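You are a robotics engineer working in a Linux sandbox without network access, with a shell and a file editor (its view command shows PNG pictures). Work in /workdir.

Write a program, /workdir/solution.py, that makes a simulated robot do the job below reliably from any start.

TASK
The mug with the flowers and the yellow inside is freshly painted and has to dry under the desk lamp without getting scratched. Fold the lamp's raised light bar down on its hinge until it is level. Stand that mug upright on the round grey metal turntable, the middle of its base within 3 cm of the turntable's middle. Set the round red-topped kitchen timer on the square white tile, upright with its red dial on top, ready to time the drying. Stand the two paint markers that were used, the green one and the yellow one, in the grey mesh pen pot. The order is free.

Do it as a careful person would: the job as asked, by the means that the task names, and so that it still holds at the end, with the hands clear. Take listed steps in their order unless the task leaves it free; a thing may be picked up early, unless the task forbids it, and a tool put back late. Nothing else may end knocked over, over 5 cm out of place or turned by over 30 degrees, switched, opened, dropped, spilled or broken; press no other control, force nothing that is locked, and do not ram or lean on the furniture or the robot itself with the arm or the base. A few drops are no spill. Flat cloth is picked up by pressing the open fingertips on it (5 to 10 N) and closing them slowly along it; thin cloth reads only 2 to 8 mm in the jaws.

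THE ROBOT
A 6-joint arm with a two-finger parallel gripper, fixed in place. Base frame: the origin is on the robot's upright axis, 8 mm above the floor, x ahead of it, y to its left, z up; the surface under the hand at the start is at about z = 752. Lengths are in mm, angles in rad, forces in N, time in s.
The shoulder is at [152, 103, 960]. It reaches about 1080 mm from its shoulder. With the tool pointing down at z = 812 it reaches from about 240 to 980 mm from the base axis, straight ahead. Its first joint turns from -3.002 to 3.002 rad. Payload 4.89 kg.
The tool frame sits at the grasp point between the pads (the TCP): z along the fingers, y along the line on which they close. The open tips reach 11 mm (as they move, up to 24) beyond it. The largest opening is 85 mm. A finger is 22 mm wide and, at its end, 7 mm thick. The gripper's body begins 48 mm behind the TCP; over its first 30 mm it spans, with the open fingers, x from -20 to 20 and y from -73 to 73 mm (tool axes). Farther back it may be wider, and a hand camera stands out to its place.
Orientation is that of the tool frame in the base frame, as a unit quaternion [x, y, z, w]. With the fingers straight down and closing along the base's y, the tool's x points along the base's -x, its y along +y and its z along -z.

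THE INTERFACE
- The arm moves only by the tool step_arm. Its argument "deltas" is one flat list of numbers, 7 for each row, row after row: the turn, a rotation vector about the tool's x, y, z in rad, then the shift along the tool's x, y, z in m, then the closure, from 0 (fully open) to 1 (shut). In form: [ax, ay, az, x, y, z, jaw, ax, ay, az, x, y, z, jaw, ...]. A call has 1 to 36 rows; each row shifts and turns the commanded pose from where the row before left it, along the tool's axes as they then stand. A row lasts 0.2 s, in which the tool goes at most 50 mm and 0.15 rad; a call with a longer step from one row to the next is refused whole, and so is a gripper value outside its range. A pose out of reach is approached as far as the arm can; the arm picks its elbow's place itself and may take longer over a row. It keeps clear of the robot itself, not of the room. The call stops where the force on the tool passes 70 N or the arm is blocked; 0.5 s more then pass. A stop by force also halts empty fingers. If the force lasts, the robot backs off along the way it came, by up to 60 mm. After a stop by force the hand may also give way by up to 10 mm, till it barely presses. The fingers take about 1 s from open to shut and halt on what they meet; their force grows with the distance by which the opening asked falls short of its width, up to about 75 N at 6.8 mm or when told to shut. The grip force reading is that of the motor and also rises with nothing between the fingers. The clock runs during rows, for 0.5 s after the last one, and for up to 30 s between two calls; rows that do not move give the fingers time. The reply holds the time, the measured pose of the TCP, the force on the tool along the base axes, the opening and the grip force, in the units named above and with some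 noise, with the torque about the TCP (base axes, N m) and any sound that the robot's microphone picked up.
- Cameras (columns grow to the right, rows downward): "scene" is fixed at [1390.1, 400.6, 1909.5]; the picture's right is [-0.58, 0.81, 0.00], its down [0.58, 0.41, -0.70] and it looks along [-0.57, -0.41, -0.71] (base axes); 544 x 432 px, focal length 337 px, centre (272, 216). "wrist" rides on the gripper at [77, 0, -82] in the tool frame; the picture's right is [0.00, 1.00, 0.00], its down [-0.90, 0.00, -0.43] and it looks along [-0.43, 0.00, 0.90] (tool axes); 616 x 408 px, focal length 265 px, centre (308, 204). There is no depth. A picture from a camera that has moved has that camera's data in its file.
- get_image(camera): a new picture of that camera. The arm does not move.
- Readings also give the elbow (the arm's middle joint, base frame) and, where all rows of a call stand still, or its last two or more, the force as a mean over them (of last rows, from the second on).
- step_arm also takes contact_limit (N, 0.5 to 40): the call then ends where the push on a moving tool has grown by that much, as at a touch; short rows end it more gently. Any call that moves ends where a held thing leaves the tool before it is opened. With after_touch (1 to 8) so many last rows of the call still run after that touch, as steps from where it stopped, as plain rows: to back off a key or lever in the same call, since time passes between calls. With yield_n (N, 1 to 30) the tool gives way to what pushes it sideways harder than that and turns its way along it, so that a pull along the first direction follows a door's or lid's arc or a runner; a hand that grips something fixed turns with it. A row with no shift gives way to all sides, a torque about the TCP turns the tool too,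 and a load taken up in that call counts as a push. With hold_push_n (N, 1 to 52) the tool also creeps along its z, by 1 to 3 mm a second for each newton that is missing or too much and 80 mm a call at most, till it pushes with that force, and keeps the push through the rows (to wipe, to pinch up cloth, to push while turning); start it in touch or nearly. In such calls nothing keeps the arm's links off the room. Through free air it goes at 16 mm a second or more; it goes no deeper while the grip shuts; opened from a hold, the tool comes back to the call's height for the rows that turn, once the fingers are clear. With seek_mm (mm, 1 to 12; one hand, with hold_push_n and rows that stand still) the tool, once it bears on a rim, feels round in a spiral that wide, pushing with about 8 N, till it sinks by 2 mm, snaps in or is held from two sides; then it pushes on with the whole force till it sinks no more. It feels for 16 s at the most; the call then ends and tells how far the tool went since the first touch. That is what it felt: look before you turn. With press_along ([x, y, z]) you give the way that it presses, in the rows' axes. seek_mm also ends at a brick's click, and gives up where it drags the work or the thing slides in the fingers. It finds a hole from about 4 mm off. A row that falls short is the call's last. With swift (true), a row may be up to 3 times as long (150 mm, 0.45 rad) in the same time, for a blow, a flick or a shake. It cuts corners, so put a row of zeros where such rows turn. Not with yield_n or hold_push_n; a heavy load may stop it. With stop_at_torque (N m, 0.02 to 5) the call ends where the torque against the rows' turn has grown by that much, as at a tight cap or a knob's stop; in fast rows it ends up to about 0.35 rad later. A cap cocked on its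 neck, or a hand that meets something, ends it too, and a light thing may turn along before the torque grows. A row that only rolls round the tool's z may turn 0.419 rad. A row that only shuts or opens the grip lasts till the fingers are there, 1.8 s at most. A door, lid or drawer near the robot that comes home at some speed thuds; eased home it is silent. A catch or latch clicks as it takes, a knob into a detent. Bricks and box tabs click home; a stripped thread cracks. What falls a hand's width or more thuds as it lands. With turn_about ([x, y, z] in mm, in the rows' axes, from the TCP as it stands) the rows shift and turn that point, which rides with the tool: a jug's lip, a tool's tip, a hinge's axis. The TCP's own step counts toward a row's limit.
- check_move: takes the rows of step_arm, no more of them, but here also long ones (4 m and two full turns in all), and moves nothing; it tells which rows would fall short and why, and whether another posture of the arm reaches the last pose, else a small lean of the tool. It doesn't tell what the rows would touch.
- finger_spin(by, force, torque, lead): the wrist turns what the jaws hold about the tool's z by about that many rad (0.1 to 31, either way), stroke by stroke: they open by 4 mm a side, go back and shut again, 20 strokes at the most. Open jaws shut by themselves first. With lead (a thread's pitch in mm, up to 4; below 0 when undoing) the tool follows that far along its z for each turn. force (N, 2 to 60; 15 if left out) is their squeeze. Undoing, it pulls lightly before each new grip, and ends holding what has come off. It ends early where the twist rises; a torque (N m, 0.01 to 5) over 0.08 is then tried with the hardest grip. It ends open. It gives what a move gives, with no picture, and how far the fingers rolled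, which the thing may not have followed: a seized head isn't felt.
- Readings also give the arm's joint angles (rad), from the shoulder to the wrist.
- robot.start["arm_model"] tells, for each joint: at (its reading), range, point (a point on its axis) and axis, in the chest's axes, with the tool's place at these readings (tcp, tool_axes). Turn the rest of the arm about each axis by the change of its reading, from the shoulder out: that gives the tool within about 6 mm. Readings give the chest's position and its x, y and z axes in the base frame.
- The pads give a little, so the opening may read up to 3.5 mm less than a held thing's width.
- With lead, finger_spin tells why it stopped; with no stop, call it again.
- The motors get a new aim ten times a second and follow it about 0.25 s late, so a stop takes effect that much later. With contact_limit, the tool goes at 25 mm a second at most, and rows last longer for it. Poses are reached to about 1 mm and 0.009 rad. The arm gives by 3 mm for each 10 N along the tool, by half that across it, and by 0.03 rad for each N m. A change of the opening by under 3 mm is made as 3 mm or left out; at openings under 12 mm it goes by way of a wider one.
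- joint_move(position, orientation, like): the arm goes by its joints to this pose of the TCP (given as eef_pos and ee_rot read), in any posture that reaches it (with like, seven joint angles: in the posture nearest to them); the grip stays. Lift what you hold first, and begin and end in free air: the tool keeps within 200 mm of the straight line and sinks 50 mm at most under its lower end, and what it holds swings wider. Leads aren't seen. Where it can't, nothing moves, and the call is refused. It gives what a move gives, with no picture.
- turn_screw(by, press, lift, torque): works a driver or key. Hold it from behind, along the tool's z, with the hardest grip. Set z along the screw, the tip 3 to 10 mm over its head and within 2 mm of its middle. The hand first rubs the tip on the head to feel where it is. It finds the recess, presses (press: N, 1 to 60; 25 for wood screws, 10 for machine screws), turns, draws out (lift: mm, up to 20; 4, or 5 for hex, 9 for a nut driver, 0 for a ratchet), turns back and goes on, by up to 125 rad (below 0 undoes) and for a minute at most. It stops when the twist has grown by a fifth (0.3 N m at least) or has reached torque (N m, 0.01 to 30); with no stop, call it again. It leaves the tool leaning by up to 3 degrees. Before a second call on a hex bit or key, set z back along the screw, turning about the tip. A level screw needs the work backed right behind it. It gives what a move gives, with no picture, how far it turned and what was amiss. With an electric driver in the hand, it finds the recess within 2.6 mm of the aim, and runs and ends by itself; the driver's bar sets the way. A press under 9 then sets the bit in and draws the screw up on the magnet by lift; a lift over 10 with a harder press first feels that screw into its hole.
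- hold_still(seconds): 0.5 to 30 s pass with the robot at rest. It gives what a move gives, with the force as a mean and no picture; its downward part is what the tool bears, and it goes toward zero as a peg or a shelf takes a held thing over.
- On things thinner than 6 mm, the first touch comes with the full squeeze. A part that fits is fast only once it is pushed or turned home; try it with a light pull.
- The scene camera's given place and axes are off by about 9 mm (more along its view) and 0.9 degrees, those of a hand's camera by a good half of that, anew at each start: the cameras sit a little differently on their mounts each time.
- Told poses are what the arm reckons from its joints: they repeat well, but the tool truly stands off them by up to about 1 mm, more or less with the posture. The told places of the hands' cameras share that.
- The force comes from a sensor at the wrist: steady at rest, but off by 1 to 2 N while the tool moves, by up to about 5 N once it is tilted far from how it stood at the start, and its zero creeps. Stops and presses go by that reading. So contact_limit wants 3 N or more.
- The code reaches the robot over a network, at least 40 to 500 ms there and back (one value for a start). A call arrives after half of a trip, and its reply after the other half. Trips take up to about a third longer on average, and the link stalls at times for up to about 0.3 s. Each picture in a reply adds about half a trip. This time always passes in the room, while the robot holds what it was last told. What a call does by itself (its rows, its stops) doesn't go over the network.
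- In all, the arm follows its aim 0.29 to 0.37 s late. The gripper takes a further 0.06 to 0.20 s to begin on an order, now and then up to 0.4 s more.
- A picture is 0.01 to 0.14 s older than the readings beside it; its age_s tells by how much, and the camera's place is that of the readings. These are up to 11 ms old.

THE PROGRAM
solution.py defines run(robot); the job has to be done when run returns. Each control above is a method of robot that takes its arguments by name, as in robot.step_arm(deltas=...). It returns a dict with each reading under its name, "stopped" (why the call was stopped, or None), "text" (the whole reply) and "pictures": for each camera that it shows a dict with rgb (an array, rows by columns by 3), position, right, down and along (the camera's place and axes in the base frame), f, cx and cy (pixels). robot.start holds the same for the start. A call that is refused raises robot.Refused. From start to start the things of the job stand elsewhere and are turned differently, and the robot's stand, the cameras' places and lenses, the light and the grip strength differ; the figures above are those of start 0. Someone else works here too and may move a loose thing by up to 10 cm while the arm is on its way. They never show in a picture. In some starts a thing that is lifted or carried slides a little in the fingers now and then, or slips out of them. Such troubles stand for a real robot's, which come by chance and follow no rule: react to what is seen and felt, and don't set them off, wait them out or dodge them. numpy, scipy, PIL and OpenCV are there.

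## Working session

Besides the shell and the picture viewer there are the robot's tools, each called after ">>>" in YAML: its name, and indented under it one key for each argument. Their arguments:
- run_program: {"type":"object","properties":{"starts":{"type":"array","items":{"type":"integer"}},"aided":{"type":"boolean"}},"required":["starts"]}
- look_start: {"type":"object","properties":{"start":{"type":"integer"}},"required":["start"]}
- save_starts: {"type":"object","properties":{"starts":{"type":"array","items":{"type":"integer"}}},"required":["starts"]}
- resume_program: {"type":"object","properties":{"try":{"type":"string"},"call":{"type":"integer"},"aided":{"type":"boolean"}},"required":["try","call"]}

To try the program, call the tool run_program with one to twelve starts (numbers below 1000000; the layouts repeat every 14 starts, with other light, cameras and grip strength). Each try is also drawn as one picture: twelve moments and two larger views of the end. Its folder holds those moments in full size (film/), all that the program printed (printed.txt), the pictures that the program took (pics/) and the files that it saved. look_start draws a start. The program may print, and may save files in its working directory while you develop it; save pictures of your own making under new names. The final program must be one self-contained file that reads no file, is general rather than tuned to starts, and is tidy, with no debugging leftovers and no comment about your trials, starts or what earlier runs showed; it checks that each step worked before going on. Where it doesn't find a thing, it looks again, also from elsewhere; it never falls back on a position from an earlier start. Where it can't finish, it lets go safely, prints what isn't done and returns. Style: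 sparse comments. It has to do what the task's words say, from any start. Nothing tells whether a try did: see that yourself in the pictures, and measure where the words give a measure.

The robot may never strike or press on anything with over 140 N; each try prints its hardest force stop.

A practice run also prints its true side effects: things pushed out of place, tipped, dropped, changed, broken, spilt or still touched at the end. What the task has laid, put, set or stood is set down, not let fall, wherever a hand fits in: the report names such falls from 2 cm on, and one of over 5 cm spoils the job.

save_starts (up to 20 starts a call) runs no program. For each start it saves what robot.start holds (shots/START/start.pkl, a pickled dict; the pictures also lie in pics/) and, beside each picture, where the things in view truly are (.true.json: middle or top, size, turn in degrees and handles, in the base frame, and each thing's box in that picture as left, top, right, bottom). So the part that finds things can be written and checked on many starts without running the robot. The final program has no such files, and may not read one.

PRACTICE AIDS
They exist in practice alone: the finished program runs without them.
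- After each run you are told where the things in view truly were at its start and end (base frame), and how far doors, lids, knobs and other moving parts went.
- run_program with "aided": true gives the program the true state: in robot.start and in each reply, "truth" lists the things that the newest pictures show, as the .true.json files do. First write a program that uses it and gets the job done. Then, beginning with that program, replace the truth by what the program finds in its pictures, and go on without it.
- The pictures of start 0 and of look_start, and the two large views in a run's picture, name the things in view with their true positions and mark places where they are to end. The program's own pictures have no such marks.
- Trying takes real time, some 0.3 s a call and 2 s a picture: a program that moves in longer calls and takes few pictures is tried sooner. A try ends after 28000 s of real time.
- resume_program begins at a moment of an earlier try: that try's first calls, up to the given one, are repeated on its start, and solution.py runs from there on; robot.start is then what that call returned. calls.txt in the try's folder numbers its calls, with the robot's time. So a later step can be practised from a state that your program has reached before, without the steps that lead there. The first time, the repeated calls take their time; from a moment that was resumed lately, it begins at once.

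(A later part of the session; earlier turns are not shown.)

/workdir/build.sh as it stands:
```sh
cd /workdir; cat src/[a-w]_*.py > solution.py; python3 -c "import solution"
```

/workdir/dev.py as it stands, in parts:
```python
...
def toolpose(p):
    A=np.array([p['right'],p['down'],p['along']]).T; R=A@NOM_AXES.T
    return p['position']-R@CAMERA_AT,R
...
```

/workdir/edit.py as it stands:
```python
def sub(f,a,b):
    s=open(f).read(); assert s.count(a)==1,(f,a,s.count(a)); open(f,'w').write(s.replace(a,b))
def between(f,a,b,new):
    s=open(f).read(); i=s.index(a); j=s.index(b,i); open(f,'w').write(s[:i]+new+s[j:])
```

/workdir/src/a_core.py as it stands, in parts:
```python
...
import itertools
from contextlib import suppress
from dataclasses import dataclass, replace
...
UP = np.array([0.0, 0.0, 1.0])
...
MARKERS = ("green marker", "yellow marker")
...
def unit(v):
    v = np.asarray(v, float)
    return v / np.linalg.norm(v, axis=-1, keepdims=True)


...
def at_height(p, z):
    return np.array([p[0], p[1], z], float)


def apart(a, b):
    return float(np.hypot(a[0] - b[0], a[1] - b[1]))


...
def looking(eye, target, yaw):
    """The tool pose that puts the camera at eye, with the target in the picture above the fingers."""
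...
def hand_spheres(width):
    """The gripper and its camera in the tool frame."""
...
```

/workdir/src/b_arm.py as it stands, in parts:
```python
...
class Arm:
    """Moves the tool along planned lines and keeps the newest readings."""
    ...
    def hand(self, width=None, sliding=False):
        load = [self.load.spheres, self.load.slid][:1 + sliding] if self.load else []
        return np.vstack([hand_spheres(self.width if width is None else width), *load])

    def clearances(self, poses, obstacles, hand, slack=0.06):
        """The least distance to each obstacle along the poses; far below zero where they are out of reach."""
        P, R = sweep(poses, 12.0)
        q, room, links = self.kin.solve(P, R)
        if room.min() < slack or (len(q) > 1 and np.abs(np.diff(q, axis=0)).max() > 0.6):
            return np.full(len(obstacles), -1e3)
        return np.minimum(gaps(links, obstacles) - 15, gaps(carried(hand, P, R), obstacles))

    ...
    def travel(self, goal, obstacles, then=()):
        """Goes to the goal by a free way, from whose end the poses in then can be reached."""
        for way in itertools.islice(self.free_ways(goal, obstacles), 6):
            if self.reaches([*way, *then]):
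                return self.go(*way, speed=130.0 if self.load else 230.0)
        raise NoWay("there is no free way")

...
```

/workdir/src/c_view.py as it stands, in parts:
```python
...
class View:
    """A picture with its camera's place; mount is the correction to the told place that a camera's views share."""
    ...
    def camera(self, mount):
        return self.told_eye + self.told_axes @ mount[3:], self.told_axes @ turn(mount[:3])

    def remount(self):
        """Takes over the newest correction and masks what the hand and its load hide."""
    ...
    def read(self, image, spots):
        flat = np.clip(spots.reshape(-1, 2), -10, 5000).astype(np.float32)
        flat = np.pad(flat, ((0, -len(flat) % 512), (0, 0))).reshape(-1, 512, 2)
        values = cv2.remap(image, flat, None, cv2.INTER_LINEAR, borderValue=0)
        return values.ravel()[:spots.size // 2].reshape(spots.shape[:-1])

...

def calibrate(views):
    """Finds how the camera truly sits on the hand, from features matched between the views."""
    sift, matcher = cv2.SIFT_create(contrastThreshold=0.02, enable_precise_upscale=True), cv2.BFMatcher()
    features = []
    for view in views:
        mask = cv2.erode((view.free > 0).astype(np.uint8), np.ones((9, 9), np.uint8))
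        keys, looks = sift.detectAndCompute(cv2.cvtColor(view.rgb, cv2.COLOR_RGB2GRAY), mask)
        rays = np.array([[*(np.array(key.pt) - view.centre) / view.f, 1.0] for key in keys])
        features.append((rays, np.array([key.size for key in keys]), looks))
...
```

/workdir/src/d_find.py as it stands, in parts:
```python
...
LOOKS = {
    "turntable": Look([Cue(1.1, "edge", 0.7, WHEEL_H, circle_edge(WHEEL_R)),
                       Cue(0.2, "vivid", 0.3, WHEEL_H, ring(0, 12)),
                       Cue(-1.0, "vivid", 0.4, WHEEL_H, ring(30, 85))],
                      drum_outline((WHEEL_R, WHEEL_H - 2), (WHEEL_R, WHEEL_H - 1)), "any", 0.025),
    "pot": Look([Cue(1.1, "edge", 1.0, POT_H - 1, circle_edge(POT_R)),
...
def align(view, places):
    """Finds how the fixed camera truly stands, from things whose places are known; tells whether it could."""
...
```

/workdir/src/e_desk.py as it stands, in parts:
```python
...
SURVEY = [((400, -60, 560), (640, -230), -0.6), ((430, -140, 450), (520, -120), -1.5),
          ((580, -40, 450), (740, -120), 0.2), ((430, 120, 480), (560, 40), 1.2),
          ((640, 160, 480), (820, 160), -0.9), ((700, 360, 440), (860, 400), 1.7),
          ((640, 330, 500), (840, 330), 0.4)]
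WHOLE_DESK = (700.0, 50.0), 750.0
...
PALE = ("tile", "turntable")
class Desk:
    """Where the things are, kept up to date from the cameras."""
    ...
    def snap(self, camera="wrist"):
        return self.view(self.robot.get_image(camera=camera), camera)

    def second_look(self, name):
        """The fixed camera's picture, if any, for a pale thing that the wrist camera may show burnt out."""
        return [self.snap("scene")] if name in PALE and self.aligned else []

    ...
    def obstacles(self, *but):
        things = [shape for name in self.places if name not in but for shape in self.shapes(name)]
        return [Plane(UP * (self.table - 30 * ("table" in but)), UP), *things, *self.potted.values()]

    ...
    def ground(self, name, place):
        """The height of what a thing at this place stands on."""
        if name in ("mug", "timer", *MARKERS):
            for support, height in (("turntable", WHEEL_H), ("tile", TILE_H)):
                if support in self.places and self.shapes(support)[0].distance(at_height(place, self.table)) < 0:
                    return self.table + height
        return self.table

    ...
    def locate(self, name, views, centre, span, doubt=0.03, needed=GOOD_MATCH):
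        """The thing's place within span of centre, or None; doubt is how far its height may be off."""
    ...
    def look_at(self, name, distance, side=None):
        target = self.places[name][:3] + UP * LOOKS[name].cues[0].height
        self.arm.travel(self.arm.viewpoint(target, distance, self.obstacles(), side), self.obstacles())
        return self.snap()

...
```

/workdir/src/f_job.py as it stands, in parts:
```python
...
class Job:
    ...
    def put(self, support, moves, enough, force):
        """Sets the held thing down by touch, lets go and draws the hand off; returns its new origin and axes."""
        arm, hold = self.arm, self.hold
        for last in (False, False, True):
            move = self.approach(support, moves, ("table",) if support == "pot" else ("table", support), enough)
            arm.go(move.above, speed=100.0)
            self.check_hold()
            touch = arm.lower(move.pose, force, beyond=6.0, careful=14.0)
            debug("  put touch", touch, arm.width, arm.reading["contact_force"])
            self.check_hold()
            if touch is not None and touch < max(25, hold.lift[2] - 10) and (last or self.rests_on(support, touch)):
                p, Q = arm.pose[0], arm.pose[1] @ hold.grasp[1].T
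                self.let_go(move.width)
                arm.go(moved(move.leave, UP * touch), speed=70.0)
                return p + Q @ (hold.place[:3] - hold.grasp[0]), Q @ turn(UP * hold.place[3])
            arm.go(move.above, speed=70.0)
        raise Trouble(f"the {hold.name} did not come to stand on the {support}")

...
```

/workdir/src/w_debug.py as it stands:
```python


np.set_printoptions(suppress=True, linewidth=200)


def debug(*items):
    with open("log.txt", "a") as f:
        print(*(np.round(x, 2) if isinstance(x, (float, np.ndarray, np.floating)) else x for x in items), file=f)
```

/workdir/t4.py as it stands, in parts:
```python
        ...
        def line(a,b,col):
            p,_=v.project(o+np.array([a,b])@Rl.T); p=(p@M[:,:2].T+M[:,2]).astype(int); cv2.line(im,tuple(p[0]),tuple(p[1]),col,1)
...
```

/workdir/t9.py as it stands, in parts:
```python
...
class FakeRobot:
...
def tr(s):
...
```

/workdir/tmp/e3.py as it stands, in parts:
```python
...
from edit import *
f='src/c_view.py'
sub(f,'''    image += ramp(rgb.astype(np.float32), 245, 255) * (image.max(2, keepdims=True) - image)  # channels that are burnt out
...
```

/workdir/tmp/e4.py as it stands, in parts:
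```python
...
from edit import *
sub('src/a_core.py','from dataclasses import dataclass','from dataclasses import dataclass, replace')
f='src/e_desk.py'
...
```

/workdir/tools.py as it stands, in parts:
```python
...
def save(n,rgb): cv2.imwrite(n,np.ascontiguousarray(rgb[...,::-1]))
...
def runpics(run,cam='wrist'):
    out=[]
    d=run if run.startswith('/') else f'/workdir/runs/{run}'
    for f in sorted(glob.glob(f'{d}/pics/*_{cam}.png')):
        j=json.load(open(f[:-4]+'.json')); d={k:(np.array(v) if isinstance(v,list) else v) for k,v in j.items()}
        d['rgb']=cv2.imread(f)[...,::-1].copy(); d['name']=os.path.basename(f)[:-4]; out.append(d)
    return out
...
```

```bash
cd /workdir && cat > t23.py <<'E'
from t9 import *
import dev,sys
def pairs_of(views):
    sift, matcher = cv2.SIFT_create(contrastThreshold=0.02, enable_precise_upscale=True), cv2.BFMatcher()
    features = []
    for view in views:
        mask = cv2.erode((view.free > 0).astype(np.uint8), np.ones((9, 9), np.uint8))
        keys, looks = sift.detectAndCompute(cv2.cvtColor(view.rgb, cv2.COLOR_RGB2GRAY), mask)
        rays = np.array([[*(np.array(key.pt) - view.centre) / view.f, 1.0] for key in keys])
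        features.append((rays, np.array([key.size for key in keys]), looks))
    pairs = []
    for i, j in itertools.combinations(range(len(views)), 2):
        if min(len(features[i][0]), len(features[j][0])) < 10 or np.linalg.norm(views[i].eye - views[j].eye) < 30:
            continue
        good = [(a.queryIdx, a.trainIdx) for a, b in matcher.knnMatch(features[i][2], features[j][2], k=2)
                if a.distance < 0.75 * b.distance]
        if len(good) >= 6:
            a, b = np.array(good).T
            sharp = 1 / np.hypot(1, np.maximum(features[i][1][a], features[j][1][b]) / 5)
            pairs.append((i, j, features[i][0][a], features[j][0][b], sharp))
    return pairs
def mk(views,pairs):
    def misses(mount):
        cameras = [view.camera(mount) for view in views]
        out = []
        for i, j, a, b, sharp in pairs:
            a, b = unit(a) @ cameras[i][1].T, unit(b) @ cameras[j][1].T
            base = unit(cameras[j][0] - cameras[i][0])
            na, nb = np.cross(base, a), np.cross(base, b)
            out.append(views[i].f * sharp * (na * b).sum(1) / np.sqrt((na ** 2).sum(1) + (nb ** 2).sum(1) + 1e-6))
        return np.concatenate(out)
    return misses
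K=np.array([57.3]*3+[1]*3)
spread = np.array([0.008] * 3 + [4.0] * 3)
def solve(misses,mount,verbose=False):
    for scale in (3.0, 1.0, 0.4):
        keep = np.abs(misses(mount)) < 5 * scale
        mount = least_squares(lambda m: np.r_[misses(m)[keep], 0.3 * m / spread], mount, loss="cauchy", f_scale=scale, x_scale=spread).x
        if verbose: print('  ',scale,keep.sum(),np.round(mount*K,2),(np.abs(misses(mount))<0.6).sum())
    return mount
if __name__=='__main__':
    d=sys.argv[1]
    P=runpics('/workdir/data/'+d); mount=np.zeros(6)
    for idx in (range(8),list(range(0,len(P),9))[:22]):
        V=[View(P[i],mount,toolpose(P[i]),hand_spheres(85)) for i in idx]
        pairs=pairs_of(V); misses=mk(V,pairs)
        print(len(pairs),len(misses(mount)))
        m=solve(misses,np.zeros(6),True)
        if len(V)==8:
            r=misses(m); k=0
            for i,j,a,b,s in pairs:
                x=r[k:k+len(a)]; k+=len(a); g=np.abs(x)<3
                print(i,j,len(a),(np.abs(x)<0.6).sum(),g.sum(),np.round(np.median(x[g]),2) if g.any() else None,end=' | ')
            print()
E
python3 t23.py r037_2004; python3 t23.py r037_2003
```

```text
27 976
   3.0 744 [ 0.61 -0.06  0.04  2.3  10.33 -0.39] 469
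   1.0 684 [ 0.61 -0.21  0.1   4.07 10.89 -0.1 ] 494
   0.4 645 [ 0.62 -0.22  0.09  4.39 11.01  0.59] 492
0 1 36 10 25 0.68 | 0 2 30 6 18 0.94 | 0 3 31 12 27 0.57 | 0 4 28 20 20 -0.2 | 0 5 32 11 24 -0.48 | 0 6 10 5 6 0.39 | 0 7 20 10 12 -0.41 | 1 2 59 41 51 0.01 | 1 3 53 39 43 0.03 | 1 4 37 25 29 -0.14 | 1 5 15 8 9 0.02 | 1 6 10 2 2 0.25 | 1 7 23 4 6 0.09 | 2 3 65 46 53 0.16 | 2 4 55 38 44 -0.09 | 2 5 54 23 33 0.16 | 2 7 46 11 16 -0.0 | 3 4 70 45 52 0.1 | 3 5 47 31 36 0.1 | 3 6 12 0 0 None | 3 7 42 15 18 0.1 | 4 5 42 15 29 -0.42 | 4 6 10 0 1 0.71 | 4 7 46 19 29 -0.35 | 5 6 20 4 7 0.23 | 5 7 53 36 44 -0.14 | 6 7 30 16 25 -0.14 | 
199 3334
   3.0 994 [-1.26 -0.37  0.4   6.54 -1.11 -8.55] 282
   1.0 585 [-0.69 -0.49  0.27  6.64 -0.62 -4.94] 300
   0.4 452 [-0.45 -0.34  0.19  4.97 -1.22 -3.41] 327
28 870
   3.0 656 [-0.06 -0.08  0.04 -4.82  1.58  0.62] 472
   1.0 583 [-0.14 -0.02 -0.02 -5.75  1.13 -1.84] 477
   0.4 539 [-0.17 -0.02 -0.03 -5.73  1.02 -2.69] 473
0 1 42 26 34 -0.04 | 0 2 25 18 21 0.0 | 0 3 26 17 18 -0.04 | 0 4 25 14 17 0.14 | 0 5 18 11 13 0.06 | 0 6 11 4 5 -0.17 | 0 7 16 4 4 -0.12 | 1 2 51 40 47 0.01 | 1 3 55 42 44 0.0 | 1 4 36 23 27 0.04 | 1 5 28 15 16 -0.09 | 1 6 12 1 2 0.78 | 1 7 23 4 6 -0.38 | 2 3 48 35 40 0.12 | 2 4 54 38 46 -0.14 | 2 5 36 15 17 -0.1 | 2 6 13 0 0 None | 2 7 31 3 6 -0.49 | 3 4 67 43 50 0.12 | 3 5 44 32 34 -0.04 | 3 6 9 0 0 None | 3 7 30 5 6 -0.06 | 4 5 44 28 34 0.01 | 4 6 21 0 2 -0.72 | 4 7 40 19 25 -0.03 | 5 6 8 2 2 0.3 | 5 7 38 21 24 0.04 | 6 7 19 13 18 0.34 | 
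18 232
   3.0 69 [-0.67 -0.89 -0.43 22.03  3.14  0.8 ] 22
   1.0 46 [-0.54 -1.15 -0.65 26.58  6.37  0.64] 23
   0.4 41 [-0.79 -1.29 -0.46 22.13  0.85  3.12] 28
0 1 13 2 3 0.17 | 0 3 15 9 12 0.33 | 0 4 7 1 2 -0.75 | 0 5 11 0 0 None | 0 6 15 1 5 0.67 | 0 7 6 0 0 None | 2 4 6 2 2 0.09 | 2 5 6 0 0 None | 2 7 7 0 0 None | 3 4 18 2 2 0.11 | 3 5 17 0 1 -2.49 | 3 6 18 1 1 -0.15 | 3 7 12 0 0 None | 4 5 22 0 0 None | 4 6 9 2 2 -0.54 | 4 7 26 6 9 -0.09 | 5 7 6 1 1 0.05 | 6 7 18 1 3 -0.06 | 
```

```bash
cd /workdir && cat > t24.py <<'E'
from t23 import *
d=sys.argv[1]
P=runpics('/workdir/data/'+d); mount=np.zeros(6)
V=[View(P[i],mount,toolpose(P[i]),hand_spheres(85)) for i in range(15)]
allp=pairs_of(V)
for name,idx in [('no%d'%k,[i for i in range(8) if i!=k]) for k in range(8)]+[('15',range(15)),('15 no0',range(1,15))]:
    pairs=[p for p in allp if p[0] in idx and p[1] in idx]; misses=mk(V,pairs)
    m=solve(misses,np.zeros(6)); r=misses(m)
    print(name,np.round(m*K,2),(np.abs(r)<0.6).sum(),(np.abs(r)<3).sum(), round(np.median(np.abs(r[np.abs(r)<3])),3))
for p in P[:8]: print(p['name'],p['position'],p['age_s'])
E
python3 t24.py r037_2004
```

```text
no0 [ 0.7  -0.19  0.09  4.27 10.66  2.11] 426 528 0.257
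no1 [ 0.6  -0.27  0.13  5.11 10.17  4.02] 362 494 0.311
no2 [ 0.67 -0.1   0.09  3.15 11.27 -0.84] 328 446 0.292
no3 [ 0.65 -0.26  0.16  4.9  11.04  0.98] 313 430 0.327
no4 [ 0.44 -0.26  0.02  3.92 12.47 -5.27] 338 455 0.311
no5 [ 0.57 -0.17  0.07  3.66 11.22 -0.57] 361 477 0.272
no6 [-0.06 -0.26  0.02  5.14  1.18 -2.7 ] 541 620 0.151
no7 [-0.08 -0.25  0.05  4.98  0.92 -2.87] 452 512 0.141
15 [ 0.01 -0.29  0.07  5.33  2.24 -2.87] 886 1057 0.171
15 no0 [ 0.03 -0.27  0.07  5.03  2.48 -2.75] 744 889 0.173
000_wrist [ 276.   161.9 1548.9] 0.043
003_wrist [ 400.6  -60.8 1317.3] 0.041
007_wrist [ 430.2 -140.6 1207.8] 0.04
011_wrist [ 581.2  -40.9 1208.3] 0.019
014_wrist [ 430.9  121.4 1236.5] 0.038
018_wrist [ 641.2  158.8 1237.4] 0.029
022_wrist [ 700.9  361.1 1197.8] 0.042
025_wrist [ 641.5  329.8 1258.2] 0.039
```

>>> save_starts:
  starts: [2004]

```text
shots/2004: start.pkl, pics/000_scene.true.json, pics/000_wrist.true.json
```

```bash
cd /workdir && cat > t25.py <<'E'
from t23 import *
P=runpics('/workdir/data/r037_2004'); mount=np.zeros(6)
V=[View(P[i],mount,toolpose(P[i]),hand_spheres(85)) for i in range(8)]
allp=pairs_of(V)
good=np.array([-0.06,-0.26,0.02,5.14,1.18,-2.7])/K; bad=np.array([0.62,-0.22,0.09,4.39,11.01,0.59])/K
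for p in allp:
    if 6 in p[:2]:
        ms=mk(V,[p]); print(p[:2]); print(np.round(ms(good),1)); 
        if p[:2]==(6,7): print(np.round(ms(bad),1)); print(np.round(ms(0*bad),1))
ms=mk(V,allp)
for sc in (3,1,.4):
    print(sc,[round(float((sc**2*np.log1p(np.minimum(ms(m)**2/sc**2,25))).sum()),1) for m in (good,bad,0*bad)])
p=[p for p in allp if p[:2]==(6,7)][0]
im=np.hstack([P[6]['rgb'],P[7]['rgb']]).copy()
r=mk(V,[p])(good)
for a,b,x in zip(p[2],p[3],r):
    a=a[:2]*V[0].f+V[0].centre; b=b[:2]*V[0].f+V[0].centre+[616,0]
    cv2.line(im,tuple(a.astype(int)),tuple(b.astype(int)),(0,200,0) if abs(x)<1 else (255,0,0),1)
save('tmp/a.png',im)
E
python3 t25.py; sed -n 14,22p runs/037_start2003/calls.txt
```

```text
(0, 6)
[135.3  99.2   7.4 -41.    0.4   0.1   0.6   0.3  -0.2   0.2]
(1, 6)
[-11.9 -78.2  37.9  64.2  88.8  27.6  41.1   5.    0.    0. ]
(3, 6)
[ 151.1  150.3  149.6   91.5  -59.9  -29.6  -48.7  -51.3  -56.1  -72.8 -130.3 -123.6]
(4, 6)
[ 136.   129.9    7.2   -4.7   -0.3  -31.1  -70.4 -130.4  -20.5  -20.2]
(5, 6)
[-76.1   5.8   9.1 -44.  -50.8 -59.4 130.3 122.1 105.9 102.7 -19.2   0.    0.    3.1   0.3  -1.4   0.3  -0.1  -0.2  61.5]
(6, 7)
[-67.1  -0.4 -68.4   0.3  -7.3  -3.4  -1.1  -0.7   0.5   0.4  18.4   0.   -0.1  -0.    0.2   0.   22.8   0.5  11.8  -9.5  -9.9  10.3 -10.3 -10.9 -12.3 -13.8 -15.1 -17.5 -17.6 -17.6]
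[-74.   -1.  -78.5  -0.1 -24.   -4.7  -0.7  -0.4   0.7   0.7  13.1   0.2   1.2   1.1   0.6   1.2  -1.6   0.9   0.1  -0.3  -0.3   0.4  -0.3  -0.2  -0.2  -0.2  -0.2  -0.1  -0.1  -0.1]
[-67.6  -0.5 -63.3   0.2  -1.7  -3.2  -1.7  -1.3   0.2  -0.1  20.2  -0.1  -0.7  -0.3  -0.   -0.2  18.5   0.4   9.6  -7.5  -7.9   8.4  -8.3  -8.7  -9.9 -11.3 -12.6 -15.  -15.1 -15.1]
3 [8801.9, 8526.8, 8866.4]
1 [1168.6, 1197.2, 1262.6]
0.4 [220.0, 248.2, 264.9]
14 17.6 s step_arm
15 17.8 s get_image
16 18.0 s check_move
17 23.0 s step_arm
18 23.1 s get_image
19 23.3 s check_move
20 26.6 s step_arm
21 26.6 s get_image
22 50.6 s check_move
```

View /workdir/tmp/a.png

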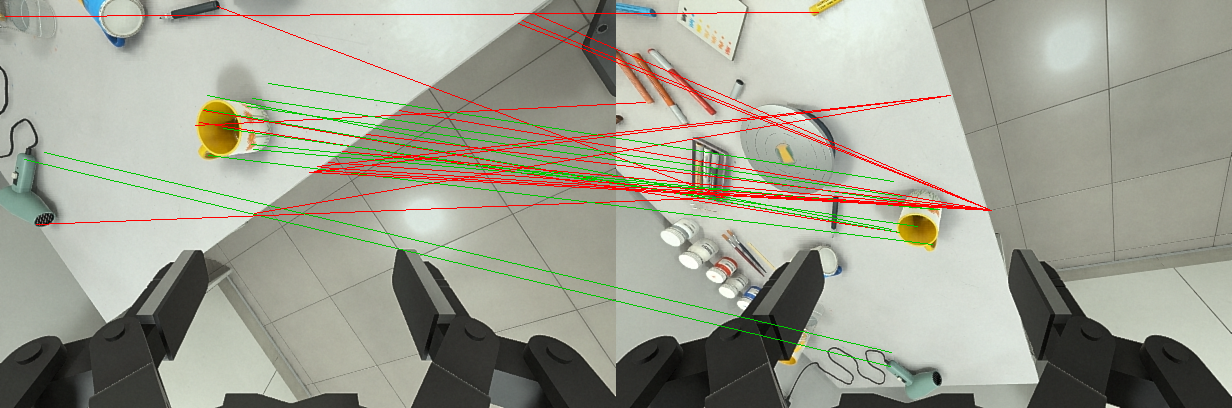

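```bash
cd /workdir && cp -r src src_bak3 && cat edit.py && cat > t26.py <<'E'
# compare calibration variants on all stored surveys
from t23 import *
import t23,collections
def uniq(pairs,views):
    out=[]
    for i,j,a,b,s in pairs:
        ka=[tuple(np.round(x,4)) for x in a]; kb=[tuple(np.round(x,4)) for x in b]
        links=set(zip(ka,kb)); ca=collections.Counter(x for x,_ in links); cb=collections.Counter(y for _,y in links)
        k=np.array([ca[x]==1 and cb[y]==1 for x,y in zip(ka,kb)])
        if k.sum()>=6: out.append((i,j,a[k],b[k],s[k]))
    return out
dirs=sorted(d for d in glob.glob('data/r0*_*') if int(d.split('/r')[1][:3])>=24)[int(sys.argv[1])::int(sys.argv[2])]
for d in dirs:
    fs=sorted(glob.glob(d+'/pics/*_wrist.png'))
    if len(fs)<30: continue
    P=runpics('/workdir/'+d)[:15]; mount=np.zeros(6)
    V=[View(p,mount,toolpose(p),hand_spheres(85)) for p in P[:8]]
    allp=pairs_of(V); ms=mk(V,allp); m0=solve(ms,np.zeros(6))
    up=uniq(allp,V); mu=mk(V,up); m1=solve(mu,np.zeros(6))
    c=[solve(mk(V,[p for p in up if k not in p[:2]]),np.zeros(6)) for k in range(8)]
    n=[(np.abs(mu(m))<0.4).sum() for m in c]
    r=mu(m1)
    print(d[5:],np.round(m1*K,2),'d old %.1f'%np.abs(m0-m1)[3:].max(),'loo max %.1f'%max(np.abs(m-m1)[3:].max() for m in c),'n',(np.abs(r)<0.4).sum(),max(n),'ratio %.2f %.2f'%((np.abs(r)<0.6).sum()/(np.abs(r)<3).sum(),(np.abs(ms(m0))<0.6).sum()/(np.abs(ms(m0))<3).sum()),flush=True)
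E
nproc; ls data | grep -c r0; (for k in 0 1; do OMP_NUM_THREADS=1 python3 t26.py $k 2 > tmp/cal$k.txt 2>&1 & done; wait); cat tmp/cal[01].txt | wc -l; cat tmp/cal[01].txt | sed 's/\[.*\]//' | sort -k4 -n -r | head -8; echo; cat tmp/cal[01].txt | sed 's/\[.*\]//' | sort -k7 -n -r | head -8; echo;  cat tmp/cal[01].txt | sed 's/\[.*\]//' | sort -k12 -n | head -5;  cat tmp/cal[01].txt | sed 's/\[.*\]//' | sort -k9 -n | head -5
```

```text
def sub(f,a,b):
    s=open(f).read(); assert s.count(a)==1,(f,a,s.count(a)); open(f,'w').write(s.replace(a,b))
def between(f,a,b,new):
    s=open(f).read(); i=s.index(a); j=s.index(b,i); open(f,'w').write(s[:i]+new+s[j:])
2
108
94
r037_2004  d old 10.0 loo max 0.7 n 462 465 ratio 0.91 0.75
r032_121  d old 0.9 loo max 0.8 n 429 432 ratio 0.91 0.88
r036_1014  d old 0.7 loo max 1.2 n 835 835 ratio 0.89 0.88
r034_1006  d old 0.6 loo max 1.1 n 463 463 ratio 0.90 0.89
r036_1025  d old 0.5 loo max 0.8 n 524 527 ratio 0.89 0.86
r032_96  d old 0.5 loo max 2.9 n 406 408 ratio 0.87 0.85
r024_24  d old 0.5 loo max 2.5 n 460 461 ratio 0.90 0.87
r024_23  d old 0.5 loo max 1.1 n 547 554 ratio 0.92 0.88

r033_209  d old 0.3 loo max 5.4 n 287 288 ratio 0.88 0.80
r024_14  d old 0.2 loo max 3.5 n 707 707 ratio 0.89 0.87
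r024_20  d old 0.3 loo max 3.2 n 701 702 ratio 0.91 0.90
r032_96  d old 0.5 loo max 2.9 n 406 408 ratio 0.87 0.85
r032_82  d old 0.2 loo max 2.8 n 215 215 ratio 0.88 0.83
r033_62  d old 0.2 loo max 2.7 n 693 695 ratio 0.89 0.85
r024_16  d old 0.1 loo max 2.7 n 526 530 ratio 0.89 0.86
r035_1009  d old 0.2 loo max 2.6 n 424 426 ratio 0.91 0.89

r025_1  d old 0.2 loo max 1.6 n 532 535 ratio 0.86 0.83
r035_1021  d old 0.1 loo max 1.9 n 433 431 ratio 0.86 0.82
r025_27  d old 0.2 loo max 1.2 n 630 633 ratio 0.87 0.85
r032_27  d old 0.1 loo max 0.8 n 600 607 ratio 0.87 0.84
r032_85  d old 0.2 loo max 0.8 n 750 750 ratio 0.87 0.85
r032_82  d old 0.2 loo max 2.8 n 215 215 ratio 0.88 0.83
r033_82  d old 0.2 loo max 1.6 n 245 245 ratio 0.89 0.85
r033_209  d old 0.3 loo max 5.4 n 287 288 ratio 0.88 0.80
r037_2001  d old 0.1 loo max 1.8 n 376 377 ratio 0.91 0.86
r037_2003  d old 0.3 loo max 1.1 n 384 385 ratio 0.87 0.85
```

```bash
cd /workdir && cat > e1.py <<'E'
from edit import *
f='src/c_view.py'
s=open(f).read(); i=s.index('def calibrate(views):')
s=s[:i]+'''def matched_rays(views):
    """For pairs of views: their numbers, the rays to the features that they share, and how sharp each feature is."""
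    sift, matcher = cv2.SIFT_create(contrastThreshold=0.02, enable_precise_upscale=True), cv2.BFMatcher()
    features = []
    for view in views:
        mask = cv2.erode((view.free > 0).astype(np.uint8), np.ones((9, 9), np.uint8))
        keys, looks = sift.detectAndCompute(cv2.cvtColor(view.rgb, cv2.COLOR_RGB2GRAY), mask)
        rays = np.array([[*(np.array(key.pt) - view.centre) / view.f, 1.0] for key in keys])
        features.append((rays, np.array([key.size for key in keys]), looks))
    for i, j in itertools.combinations(range(len(views)), 2):
        if min(len(features[i][0]), len(features[j][0])) < 10 or np.linalg.norm(views[i].eye - views[j].eye) < 30:
            continue
        good = [(a.queryIdx, a.trainIdx) for a, b in matcher.knnMatch(features[i][2], features[j][2], k=2)
                if a.distance < 0.75 * b.distance]
        claims = Counter(b for _, b in good)
        good = [(a, b) for a, b in good if claims[b] == 1]
        if len(good) >= 6:
            a, b = np.array(good).T
            sharp = 1 / np.hypot(1, np.maximum(features[i][1][a], features[j][1][b]) / 5)
            yield i, j, features[i][0][a], features[j][0][b], sharp


def calibrate(views):
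    """Finds how the camera truly sits on the hand, so that matched rays meet; tells whether it could."""
    pairs, spread = list(matched_rays(views)), np.array([0.008] * 3 + [4.0] * 3)
    if len(pairs) < 4:
        return False

    def misses(mount):
        cameras = [view.camera(mount) for view in views]
        out = []
        for i, j, a, b, sharp in pairs:
            a, b = unit(a) @ cameras[i][1].T, unit(b) @ cameras[j][1].T
            base = unit(cameras[j][0] - cameras[i][0])
            na, nb = np.cross(base, a), np.cross(base, b)
            out.append(views[i].f * sharp * (na * b).sum(1) / np.sqrt((na ** 2).sum(1) + (nb ** 2).sum(1) + 1e-6))
        return np.concatenate(out)

    def hits(mount, within):
        return np.abs(misses(mount)) < within

    def settle(mount, scales, used=True):
        for scale in scales:
            keep = used & hits(mount, 5 * scale)
            mount = least_squares(lambda m: np.r_[misses(m)[keep], 0.3 * m / spread], mount, loss="cauchy",
                                  f_scale=scale, x_scale=spread).x
        return mount

    # Each view is left out once, so that false matches in one of them cannot lead the fit astray.
    sources = np.vstack([np.tile((i, j), (len(a), 1)) for i, j, a, *_ in pairs])
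    guesses = [settle(np.zeros(6), (3.0, 1.0), (sources != k).all(1)) for k in range(len(views))]
    mount = settle(max(guesses, key=lambda guess: hits(guess, 0.4).sum()), (0.7, 0.4))
    if hits(mount, 0.6).sum() < max(80, 0.78 * hits(mount, 3.0).sum()) or np.abs(mount / spread).max() > 5:
        return False
    views[0].mount[:] = mount
    for view in views:
        view.remount()
    return True
'''
open(f,'w').write(s)
sub('src/a_core.py','from contextlib import','from collections import Counter\nfrom contextlib import')
E
python3 e1.py; sed -n 1,32p src/e_desk.py; sed -n 98,185p src/e_desk.py; sed -n 286,325p src/f_job.py
```

```text
# ---------------------------------------------------------------- the desk

# A sweep over the space in front of the robot: the camera's place above the desk, its aim on the desk, its yaw.
SURVEY = [((400, -60, 560), (640, -230), -0.6), ((430, -140, 450), (520, -120), -1.5),
          ((580, -40, 450), (740, -120), 0.2), ((430, 120, 480), (560, 40), 1.2),
          ((640, 160, 480), (820, 160), -0.9), ((700, 360, 440), (860, 400), 1.7),
          ((640, 330, 500), (840, 330), 0.4)]
WHOLE_DESK = (700.0, 50.0), 750.0
OVER_THE_DESK = np.array([1000.0, 50.0])
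PALE = ("tile", "turntable")


class Desk:
    """Where the things are, kept up to date from the cameras."""

    def __init__(self, robot, arm):
        self.robot, self.arm = robot, arm
        self.mounts = {"wrist": np.zeros(6), "scene": np.zeros(6)}
        self.calibrated = self.aligned = False
        self.table = TABLE_GUESS
        self.places, self.potted = {}, {}
        self.bar = None
        self.first = {camera: self.view(robot.start, camera) for camera in self.mounts}

    def view(self, reply, camera):
        return View(reply["pictures"][camera], self.mounts[camera], self.arm.pose, self.arm.hand())

    def snap(self, camera="wrist"):
        return self.view(self.robot.get_image(camera=camera), camera)


    def still_there(self, name, view):
        debug("  glance", name, agreement(name, view, self.places[name])) if __import__("sys")._getframe(1).f_code.co_name == "confirm" else None
        return agreement(name, view, self.places[name]) > 0.6

    def confirm(self, name):
        """Whether a new picture shows the thing where it was."""
        return (self.still_there(name, self.snap())
                or any(self.still_there(name, view) for view in self.second_look(name)))

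    def survey(self, offset=(0, 0, 0)):
        """Looks over the whole desk for everything that has no place yet."""
        views = [] if self.calibrated else [self.first["wrist"]]
        for eye, aim, yaw in SURVEY:
            pose = looking(np.add(eye, offset) + UP * self.table, at_height(aim, self.table), yaw)
            with suppress(Trouble):
                if self.arm.clearances([pose], self.obstacles(), self.arm.hand()).min() > 30:
                    self.arm.travel(pose, self.obstacles())
                    views.append(self.snap())
        self.calibrated = self.calibrated or calibrate(views)
        if not self.places:
            for names in (("timer", "mug"), ("timer", "mug", "turntable", *MARKERS)):
                found = [self.locate(name, views, *WHOLE_DESK, doubt=15) for name in names]
                heights = [place[2] for place in found if place is not None and abs(place[2] - self.table) < 35]
                self.table = float(np.median(heights or [self.table]))
                debug("table", self.table, np.array(heights), self.calibrated, self.mounts["wrist"] * [57, 57, 57, 1, 1, 1])
        for name in LOOKS:
            self.discover(name, views)
        self.aligned = self.aligned or align(self.first["scene"], self.places)
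        debug("aligned", self.aligned, self.mounts["scene"] * [57, 57, 57, 1, 1, 1])
        for name in PALE:
            if name not in self.places:
                self.discover(name, self.second_look(name))

    def discover(self, name, views):
        if name not in self.places and name not in self.potted:
            place = self.locate(name, views, *WHOLE_DESK)
            debug("survey", name, place, self.score)
            if place is not None:
                self.places[name] = place

    def look_at(self, name, distance, side=None):
        target = self.places[name][:3] + UP * LOOKS[name].cues[0].height
        self.arm.travel(self.arm.viewpoint(target, distance, self.obstacles(), side), self.obstacles())
        return self.snap()

    def review(self, view, wanted, span=140.0):
        """Notes what this picture shows to have moved; tells whether it shows the wanted thing."""
        for name, old in self.places.items():
            distance = np.linalg.norm(view.eye - old[:3])
            if name != wanted and distance < 480 and not self.still_there(name, view):
                new = self.locate(name, [view], old, span, needed=SURE_MATCH)
                if new is not None and apart(new, old) > 3 + 0.02 * distance and agreement(name, view, new) > 0.7:
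                    debug("  MOVED", name, new - old, self.score, self.share)
                    self.places[name] = new
        return (self.track(wanted, view, span)
                or any(self.track(wanted, other, span) for other in self.second_look(wanted)))

    def track(self, name, view, span):
        unmoved = self.still_there(name, view)
        debug("  still_there", name, agreement(name, view, self.places[name]))
        new = self.locate(name, [view], self.places[name], 40.0 if unmoved else span)
        debug("  review", name, None if new is None else new - self.places[name], self.score, self.share)
        if new is not None and agreement(name, view, new) > agreement(name, view, self.places[name]) - 0.15:
            self.places[name] = new
        return unmoved or new is not None

    def find(self, name):
        """Looks for the thing from close by, then from farther off and other sides, then over the whole desk."""
        close = {"lamp": (380, 0.0), "turntable": (290, None)}.get(name, (240, None))
        for offset in ((0, 0, 0), (-50, 60, -60), None):
            for distance, side, span in ((*close, 140), (430, None, 300), (340, 0.6, 250), (340, -0.6, 250)):
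                with suppress(NoWay):
                    if name in self.places:
                        view = self.look_at(name, distance, side)
                        if self.review(view, name, span):
                            return view
            if offset is not None:
                self.places.pop(name, None)
                self.survey(offset)
        raise Missing(f"the {name} is not to be seen")

    def find_potted(self):
        """Looks into the pot from three sides and notes which markers stand in it."""
        self.find("pot")
        views = [self.look_at("pot", 230, side) for side in (1.2, 0.0, -1.2)]
        rods = {name: marker_in_pot(name, self.places["pot"], views) for name in MARKERS}
        self.potted = {name: rod for name, rod in rods.items() if rod is not None}
        return abs(self.desk.find_lamp()[4]) < np.radians(2.5)

    def achieve(self, done, act):
        """Acts until the pictures show the step done; tells whether they do."""
        for attempts_left in range(5, -1, -1):
            try:
                if done():
                    return True
                if attempts_left:
                    act()
            except Trouble as trouble:
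                print(f"Trouble: {trouble}.")
                debug("TROUBLE", trouble, self.arm.reading["t"], self.arm.width, self.arm.pose[0])
                with suppress(Trouble):
                    self.recover()
                if isinstance(trouble, Missing):
                    break
        return False

    def run(self):
        steps = {
            "the timer on the tile": (lambda: self.stands_on("timer", "tile", 15), self.set_timer),
            "the mug on the turntable": (lambda: self.stands_on("mug", "turntable", 22), self.set_mug),
            **{f"the {name} in the pen pot": (partial(self.in_pot, name), partial(self.pot_marker, name))
               for name in MARKERS},
            "the lamp's bar level": (self.lamp_level, self.fold_lamp),
        }
        self.desk.survey()
        with suppress(Trouble):
            self.desk.find_lamp()
        for _ in range(2):  # the second round checks that everything still holds
            undone = [goal for goal, step in steps.items() if not self.achieve(*step)]
        with suppress(Trouble):
            self.arm.grip(OPEN)
            self.arm.travel(self.desk.first["wrist"].pose, self.desk.obstacles())
        print(f"Not done: {', '.join(undone)}." if undone else "Done.")


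def run(robot):
    Job(robot).run()
```

```bash
cd /workdir && cat > e2.py <<'E'
from edit import *
f='src/e_desk.py'
sub(f,'WHOLE_DESK = (','SURVEY_SHIFTS = ((0, 0, 0), (-30, 30, 20), (-50, 60, -60))\nWHOLE_DESK = (')
sub(f,'        self.calibrated = self.aligned = False\n','        self.aligned = False\n        self.shifts = itertools.cycle(SURVEY_SHIFTS)\n')
between(f,'    def survey(self','    def look_at(','''    def tour(self):
        """Pictures of the whole desk, each time from slightly other places."""
        views, shift = [], next(self.shifts)
        for eye, aim, yaw in SURVEY:
            pose = looking(np.add(eye, shift) + UP * self.table, at_height(aim, self.table), yaw)
            with suppress(Trouble):
                if self.arm.clearances([pose], self.obstacles(), self.arm.hand()).min() > 30:
                    self.arm.travel(pose, self.obstacles())
                    views.append(self.snap())
        return views

    def survey(self):
        """Calibrates the wrist camera, then measures the desk's height and the places of the things."""
        views = [] if self.places else [self.first["wrist"]]
        for _ in SURVEY_SHIFTS:
            views += self.tour()
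            if calibrate(views):
                break
        debug("mount", len(views), self.mounts["wrist"] * [57, 57, 57, 1, 1, 1])
        spoil(self, views)  # DEBUG
        for names in (("timer", "mug"), ("timer", "mug", "turntable", *MARKERS)):
            found = {name: self.seek(name, views, doubt=15) for name in names}
            rises = [place[2] - self.ground(name, place) for name, place in found.items() if place is not None]
            rise = float(np.median([r for r in rises if abs(r) < 35] or [0.0]))
            self.table += rise
            self.places = {name: place + [0, 0, rise, 0] for name, place in self.places.items()}
            debug("table", self.table, np.array(rises))
        self.discover(LOOKS, views)

    def seek(self, name, views, **options):
        """The thing's place near its last one, or anywhere on the desk if it has none."""
        area = (self.places[name], 140.0) if name in self.places else WHOLE_DESK
        return None if name in self.potted else self.locate(name, views, *area, **options)

    def discover(self, names, views):
        for name in names:
            self.note(name, views)
        self.aligned = self.aligned or align(self.first["scene"], self.places)
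        debug("aligned", self.aligned, self.mounts["scene"] * [57, 57, 57, 1, 1, 1])
        for name in PALE:
            if name not in self.places:
                self.note(name, self.second_look(name))

    def note(self, name, views):
        place = self.seek(name, views)
        debug("survey", name, place, self.score)
        if place is not None:
            self.places[name] = place

''')
sub(f,'for offset in ((0, 0, 0), (-50, 60, -60), None):','for last in (False, False, True):')
sub(f,'''            if offset is not None:
                self.places.pop(name, None)
                self.survey(offset)
''','''            if not last:
                self.places.pop(name, None)
                self.discover([lost for lost in LOOKS if lost not in self.places], self.tour())
''')
f='src/f_job.py'
sub(f,'''            try:
                if done():
                    return True
                if attempts_left:
                    act()
''','''            try:
                if attempts_left == 3:  # two misses cast doubt on the measurements
                    self.desk.survey()
                if done():
                    return True
                if attempts_left:
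                    act()
''')
open('src/w_debug.py','a').write('''

SPOIL = True


def spoil(desk, views):
    if SPOIL and not desk.places:
        desk.mounts["wrist"] += np.array([0.68 / 57.3, 0, 0, -0.7, 9.8, 3.3])
        for view in views:
            view.remount()
''')
E
python3 e2.py; bash build.sh; cat > t27.py <<'E'
# the new survey on all stored surveys, against the truth
from t9 import *
import dev,sys; dev.debug=lambda *a: None; dev.SPOIL=False
dirs=sorted(d for d in glob.glob('data/r0*_*') if int(d.split('/r')[1][:3])>=24)[int(sys.argv[1])::int(sys.argv[2])]
for d in dirs:
    if len(glob.glob(d+'/pics/*_wrist.png'))<30: continue
    P=runpics('/workdir/'+d)[:8]; r=FakeRobot(0); D=Desk(r,Arm(r)); mount=D.mounts['wrist']
    V=[View(p,mount,toolpose(p),hand_spheres(85)) for p in P]
    t0=time.process_time(); ok=calibrate(V); t1=time.process_time()
    zt,t=tr(int(d.split('_')[-1])%14); D.table=zt
    F={n:D.locate(n,V,t[n],40,doubt=15) for n in ("timer","mug","turntable",*MARKERS)}
    dz=[f[2]-zt for f in F.values() if f is not None]
    print(d[5:],ok,'%.1f s'%(t1-t0),'dz %.1f'%abs(np.median(dz)),'xy %.1f'%max(apart(f,t[n]) for n,f in F.items() if f is not None),len(dz),flush=True)
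E
(for k in 0 1; do OMP_NUM_THREADS=1 timeout 570 python3 t27.py $k 2 > tmp/cal$k.txt 2>&1 & done; wait); cat tmp/cal[01].txt | wc -l; grep -c True tmp/cal[01].txt; for k in 3 6 8; do cat tmp/cal[01].txt | sort -k$k -n -r | head -4; echo; done; grep 2004 tmp/cal[01].txt
```

```text
94
tmp/cal0.txt:47
tmp/cal1.txt:47
r037_2007 True 2.5 s dz 0.1 xy 1.8 5
r034_1011 True 2.4 s dz 0.9 xy 1.8 5
r033_203 True 2.3 s dz 0.0 xy 1.4 5
r037_2010 True 2.2 s dz 1.5 xy 2.3 5

r035_1021 True 1.9 s dz 4.0 xy 3.4 5
r035_1009 True 1.9 s dz 2.8 xy 2.0 5
r035_1020 True 2.1 s dz 2.1 xy 2.7 5
r037_2003 True 1.4 s dz 2.0 xy 1.3 5

r024_23 True 1.8 s dz 1.3 xy 10.2 5
r036_1027 True 1.8 s dz 0.5 xy 10.1 5
r025_19 True 1.4 s dz 0.7 xy 8.9 5
r035_1017 True 1.7 s dz 1.0 xy 8.7 5

tmp/cal0.txt:r037_2004 True 1.6 s dz 0.3 xy 7.5 5
```

```bash
cd /workdir && cat > t28.py <<'E'
from t9 import *
import dev,sys; dev.debug=lambda *a: None; dev.SPOIL=False
for d in sys.argv[1:]:
    P=runpics('/workdir/data/'+d)[:8]; r=FakeRobot(0); D=Desk(r,Arm(r)); mount=D.mounts['wrist']
    V=[View(p,mount,toolpose(p),hand_spheres(85)) for p in P]; calibrate(V)
    zt,t=tr(int(d.split('_')[-1])%14); D.table=zt
    print(d,{n[:6]:tuple(np.round((D.locate(n,V,t[n],40,doubt=15)-t[n])[:3],1).tolist()) for n in ("timer","mug","turntable",*MARKERS)})
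E
python3 t28.py r024_23 r036_1027 r025_19 r035_1017 r037_2004 r035_1021
```

```text
r024_23 {'timer': (2.8, -0.6, -1.9), 'mug': (6.8, 7.6, -13.4), 'turnta': (1.7, 0.1, -0.5), 'green ': (1.3, -0.8, 0.4), 'yellow': (1.3, -0.6, -1.3)}
r036_1027 {'timer': (1.0, -0.2, 0.5), 'mug': (7.1, 7.2, -10.4), 'turnta': (0.8, 0.5, -0.4), 'green ': (0.8, 0.2, 1.9), 'yellow': (0.5, 0.3, 1.1)}
r025_19 {'timer': (0.4, -0.3, 0.7), 'mug': (7.4, 4.9, -9.9), 'turnta': (0.5, -0.4, 0.2), 'green ': (0.9, -0.7, 1.5), 'yellow': (0.3, -0.5, 0.9)}
r035_1017 {'timer': (1.5, -0.7, -2.4), 'mug': (6.0, 6.2, -11.4), 'turnta': (0.8, -0.2, -1.0), 'green ': (0.3, -0.2, 0.9), 'yellow': (0.5, -0.5, -0.2)}
r037_2004 {'timer': (2.0, -2.2, 0.2), 'mug': (7.2, 1.8, -5.1), 'turnta': (3.2, -0.8, 0.3), 'green ': (1.7, -1.9, -0.5), 'yellow': (2.2, -1.6, -0.3)}
r035_1021 {'timer': (-3.4, -0.0, 4.8), 'mug': (-1.4, -2.4, 4.1), 'turnta': (-2.2, -1.6, 3.5), 'green ': (-2.3, -0.9, 4.0), 'yellow': (-1.4, -0.7, 3.6)}
```

>>> run_program:
  starts: [2004,2005,2009]

```text
start 2004: the program ran to its end; ended at 768 s after 406 calls; force stops 0; side effects: none; picture: runs/039_start2004/film.png
truly, at the start (base frame, mm): light bar of the lamp middle [788.0, -408.0, 1292.0], turned to 60.0 degrees (shut 0.0, open 60.0); daisy mug middle [980.0, 393.0, 812.0], turned -139.0 degrees; middle of the banding wheel top [930.0, 94.0, 826.0], turned -139.0 degrees; kitchen timer middle [560.0, -308.0, 781.0], turned 59.0 degrees; test tile middle [759.0, -81.0, 767.0], turned -108.0 degrees; new green paint marker middle [565.0, 57.0, 770.0], turned -139.0 degrees; pen pot middle [477.0, 34.0, 813.0], turned -137.0 degrees; yellow paint marker middle [655.0, 136.0, 770.0], turned -139.0 degrees
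truly, at the end (base frame, mm): light bar of the lamp middle [850.0, -353.0, 1152.0], turned to 0.8 degrees (shut 0.0, open 60.0); daisy mug middle [965.0, 98.0, 874.0], turned -170.0 degrees; middle of the banding wheel top [930.0, 94.0, 826.0], turned -138.0 degrees; kitchen timer middle [761.0, -82.0, 787.0], turned 81.0 degrees; test tile middle [759.0, -81.0, 767.0], turned -108.0 degrees; new green paint marker middle [459.0, 19.0, 830.0], turned 34.0 degrees; pen pot middle [476.0, 34.0, 813.0], turned -137.0 degrees; yellow paint marker middle [485.0, 10.0, 830.0], turned -53.0 degrees
truly, parts that move: light bar of the lamp turns from 0 (shut) to 60 (open) degrees: 60 at the start, 0.8 to 60 on the way, 0.8 at the end; dial turns from 0 (shut) to 355 (open) degrees: 0 at the start, 0 to 0.2 on the way, 0.2 at the end; wheel head turns from 0 (shut) to 360 (open) degrees: -0 at the start, -0.1 to 0.6 on the way, 0.6 at the end; lamp switch turns from -10 (shut) to 10 (open) degrees: 10 at the start, 10 to 10 on the way, 10 at the end
Trouble: the fingers did not come down beside the green marker.
Trouble: the fingers did not come down beside the green marker.
Trouble: the arm was stopped (stopped in row 7: the held thing left the tool; the commanded pose is now the measured one).
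Trouble: the arm was stopped (stopped in row 11: the held thing left the tool; the commanded pose is now the measured one).
Done.

start 2005: the program ran to its end; ended at 597 s after 369 calls; force stops 0; side effects: none; picture: runs/039_start2005/film.png
truly, at the start (base frame, mm): light bar of the lamp middle [807.0, -273.0, 1288.0], turned to 60.0 degrees (shut 0.0, open 60.0); daisy mug middle [686.0, 436.0, 807.0], turned -130.0 degrees; middle of the banding wheel top [870.0, 246.0, 821.0], turned -130.0 degrees; kitchen timer middle [490.0, 55.0, 776.0], turned 13.0 degrees; test tile middle [717.0, 91.0, 762.0], turned -137.0 degrees; new green paint marker middle [515.0, 152.0, 765.0], turned -130.0 degrees; pen pot middle [404.0, -29.0, 808.0], turned -140.0 degrees; yellow paint marker middle [592.0, 244.0, 765.0], turned -130.0 degrees
truly, at the end (base frame, mm): light bar of the lamp middle [861.0, -209.0, 1144.0], turned to -0.0 degrees (shut 0.0, open 60.0); daisy mug middle [879.0, 276.0, 869.0], turned -102.0 degrees; kitchen timer middle [715.0, 91.0, 782.0], turned 46.0 degrees; test tile middle [717.0, 91.0, 762.0], turned -137.0 degrees; new green paint marker middle [410.0, -56.0, 825.0], turned -88.0 degrees; pen pot middle [405.0, -30.0, 808.0], turned -140.0 degrees; yellow paint marker middle [396.0, -11.0, 825.0], turned -82.0 degrees
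truly, parts that move: light bar of the lamp turns from 0 (shut) to 60 (open) degrees: 60 at the start, 0 to 60 on the way, -0 at the end; dial turns from 0 (shut) to 355 (open) degrees: 0 at the start, 0 to 0 on the way, 0 at the end; lamp switch turns from -10 (shut) to 10 (open) degrees: 10 at the start, 10 to 10 on the way, 10 at the end; wheel head turns from 0 (shut) to 360 (open) degrees: -0 at the start, -0 to 0.1 on the way, 0.1 at the end
Trouble: the green marker did not come to stand on the pot.
Done.

start 2009: the program ran to its end; ended at 449 s after 283 calls; force stops 0; side effects: none; picture: runs/039_start2009/film.png
truly, at the start (base frame, mm): light bar of the lamp middle [771.0, -354.0, 1280.0], turned to 60.0 degrees (shut 0.0, open 60.0); daisy mug middle [790.0, 359.0, 800.0], turned -133.0 degrees; middle of the banding wheel top [860.0, 160.0, 814.0], turned -133.0 degrees; kitchen timer middle [493.0, -187.0, 769.0], turned -100.0 degrees; test tile middle [656.0, 43.0, 755.0], turned -145.0 degrees; new green paint marker middle [501.0, 85.0, 758.0], turned -133.0 degrees; pen pot middle [387.0, -69.0, 801.0], turned 106.0 degrees; yellow paint marker middle [582.0, 173.0, 758.0], turned -133.0 degrees
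truly, at the end (base frame, mm): light bar of the lamp middle [828.0, -293.0, 1137.0], turned to -0.0 degrees (shut 0.0, open 60.0); daisy mug middle [872.0, 182.0, 862.0], turned -114.0 degrees; kitchen timer middle [657.0, 43.0, 775.0], turned -99.0 degrees; test tile middle [656.0, 43.0, 755.0], turned -145.0 degrees; new green paint marker middle [365.0, -62.0, 818.0], turned -80.0 degrees; pen pot middle [387.0, -69.0, 801.0], turned 106.0 degrees; yellow paint marker middle [381.0, -90.0, 818.0], turned -79.0 degrees
truly, parts that move: light bar of the lamp turns from 0 (shut) to 60 (open) degrees: 60 at the start, 0 to 60 on the way, -0 at the end; dial turns from 0 (shut) to 355 (open) degrees: 0 at the start, 0 to 0.4 on the way, 0.3 at the end; lamp switch turns from -10 (shut) to 10 (open) degrees: 10 at the start, 10 to 10 on the way, 10 at the end; wheel head turns from 0 (shut) to 360 (open) degrees: -0 at the start, -0.6 to -0 on the way, -0.6 at the end
Trouble: the arm was stopped (stopped in row 8: the held thing left the tool; the commanded pose is now the measured one).
Done.
```

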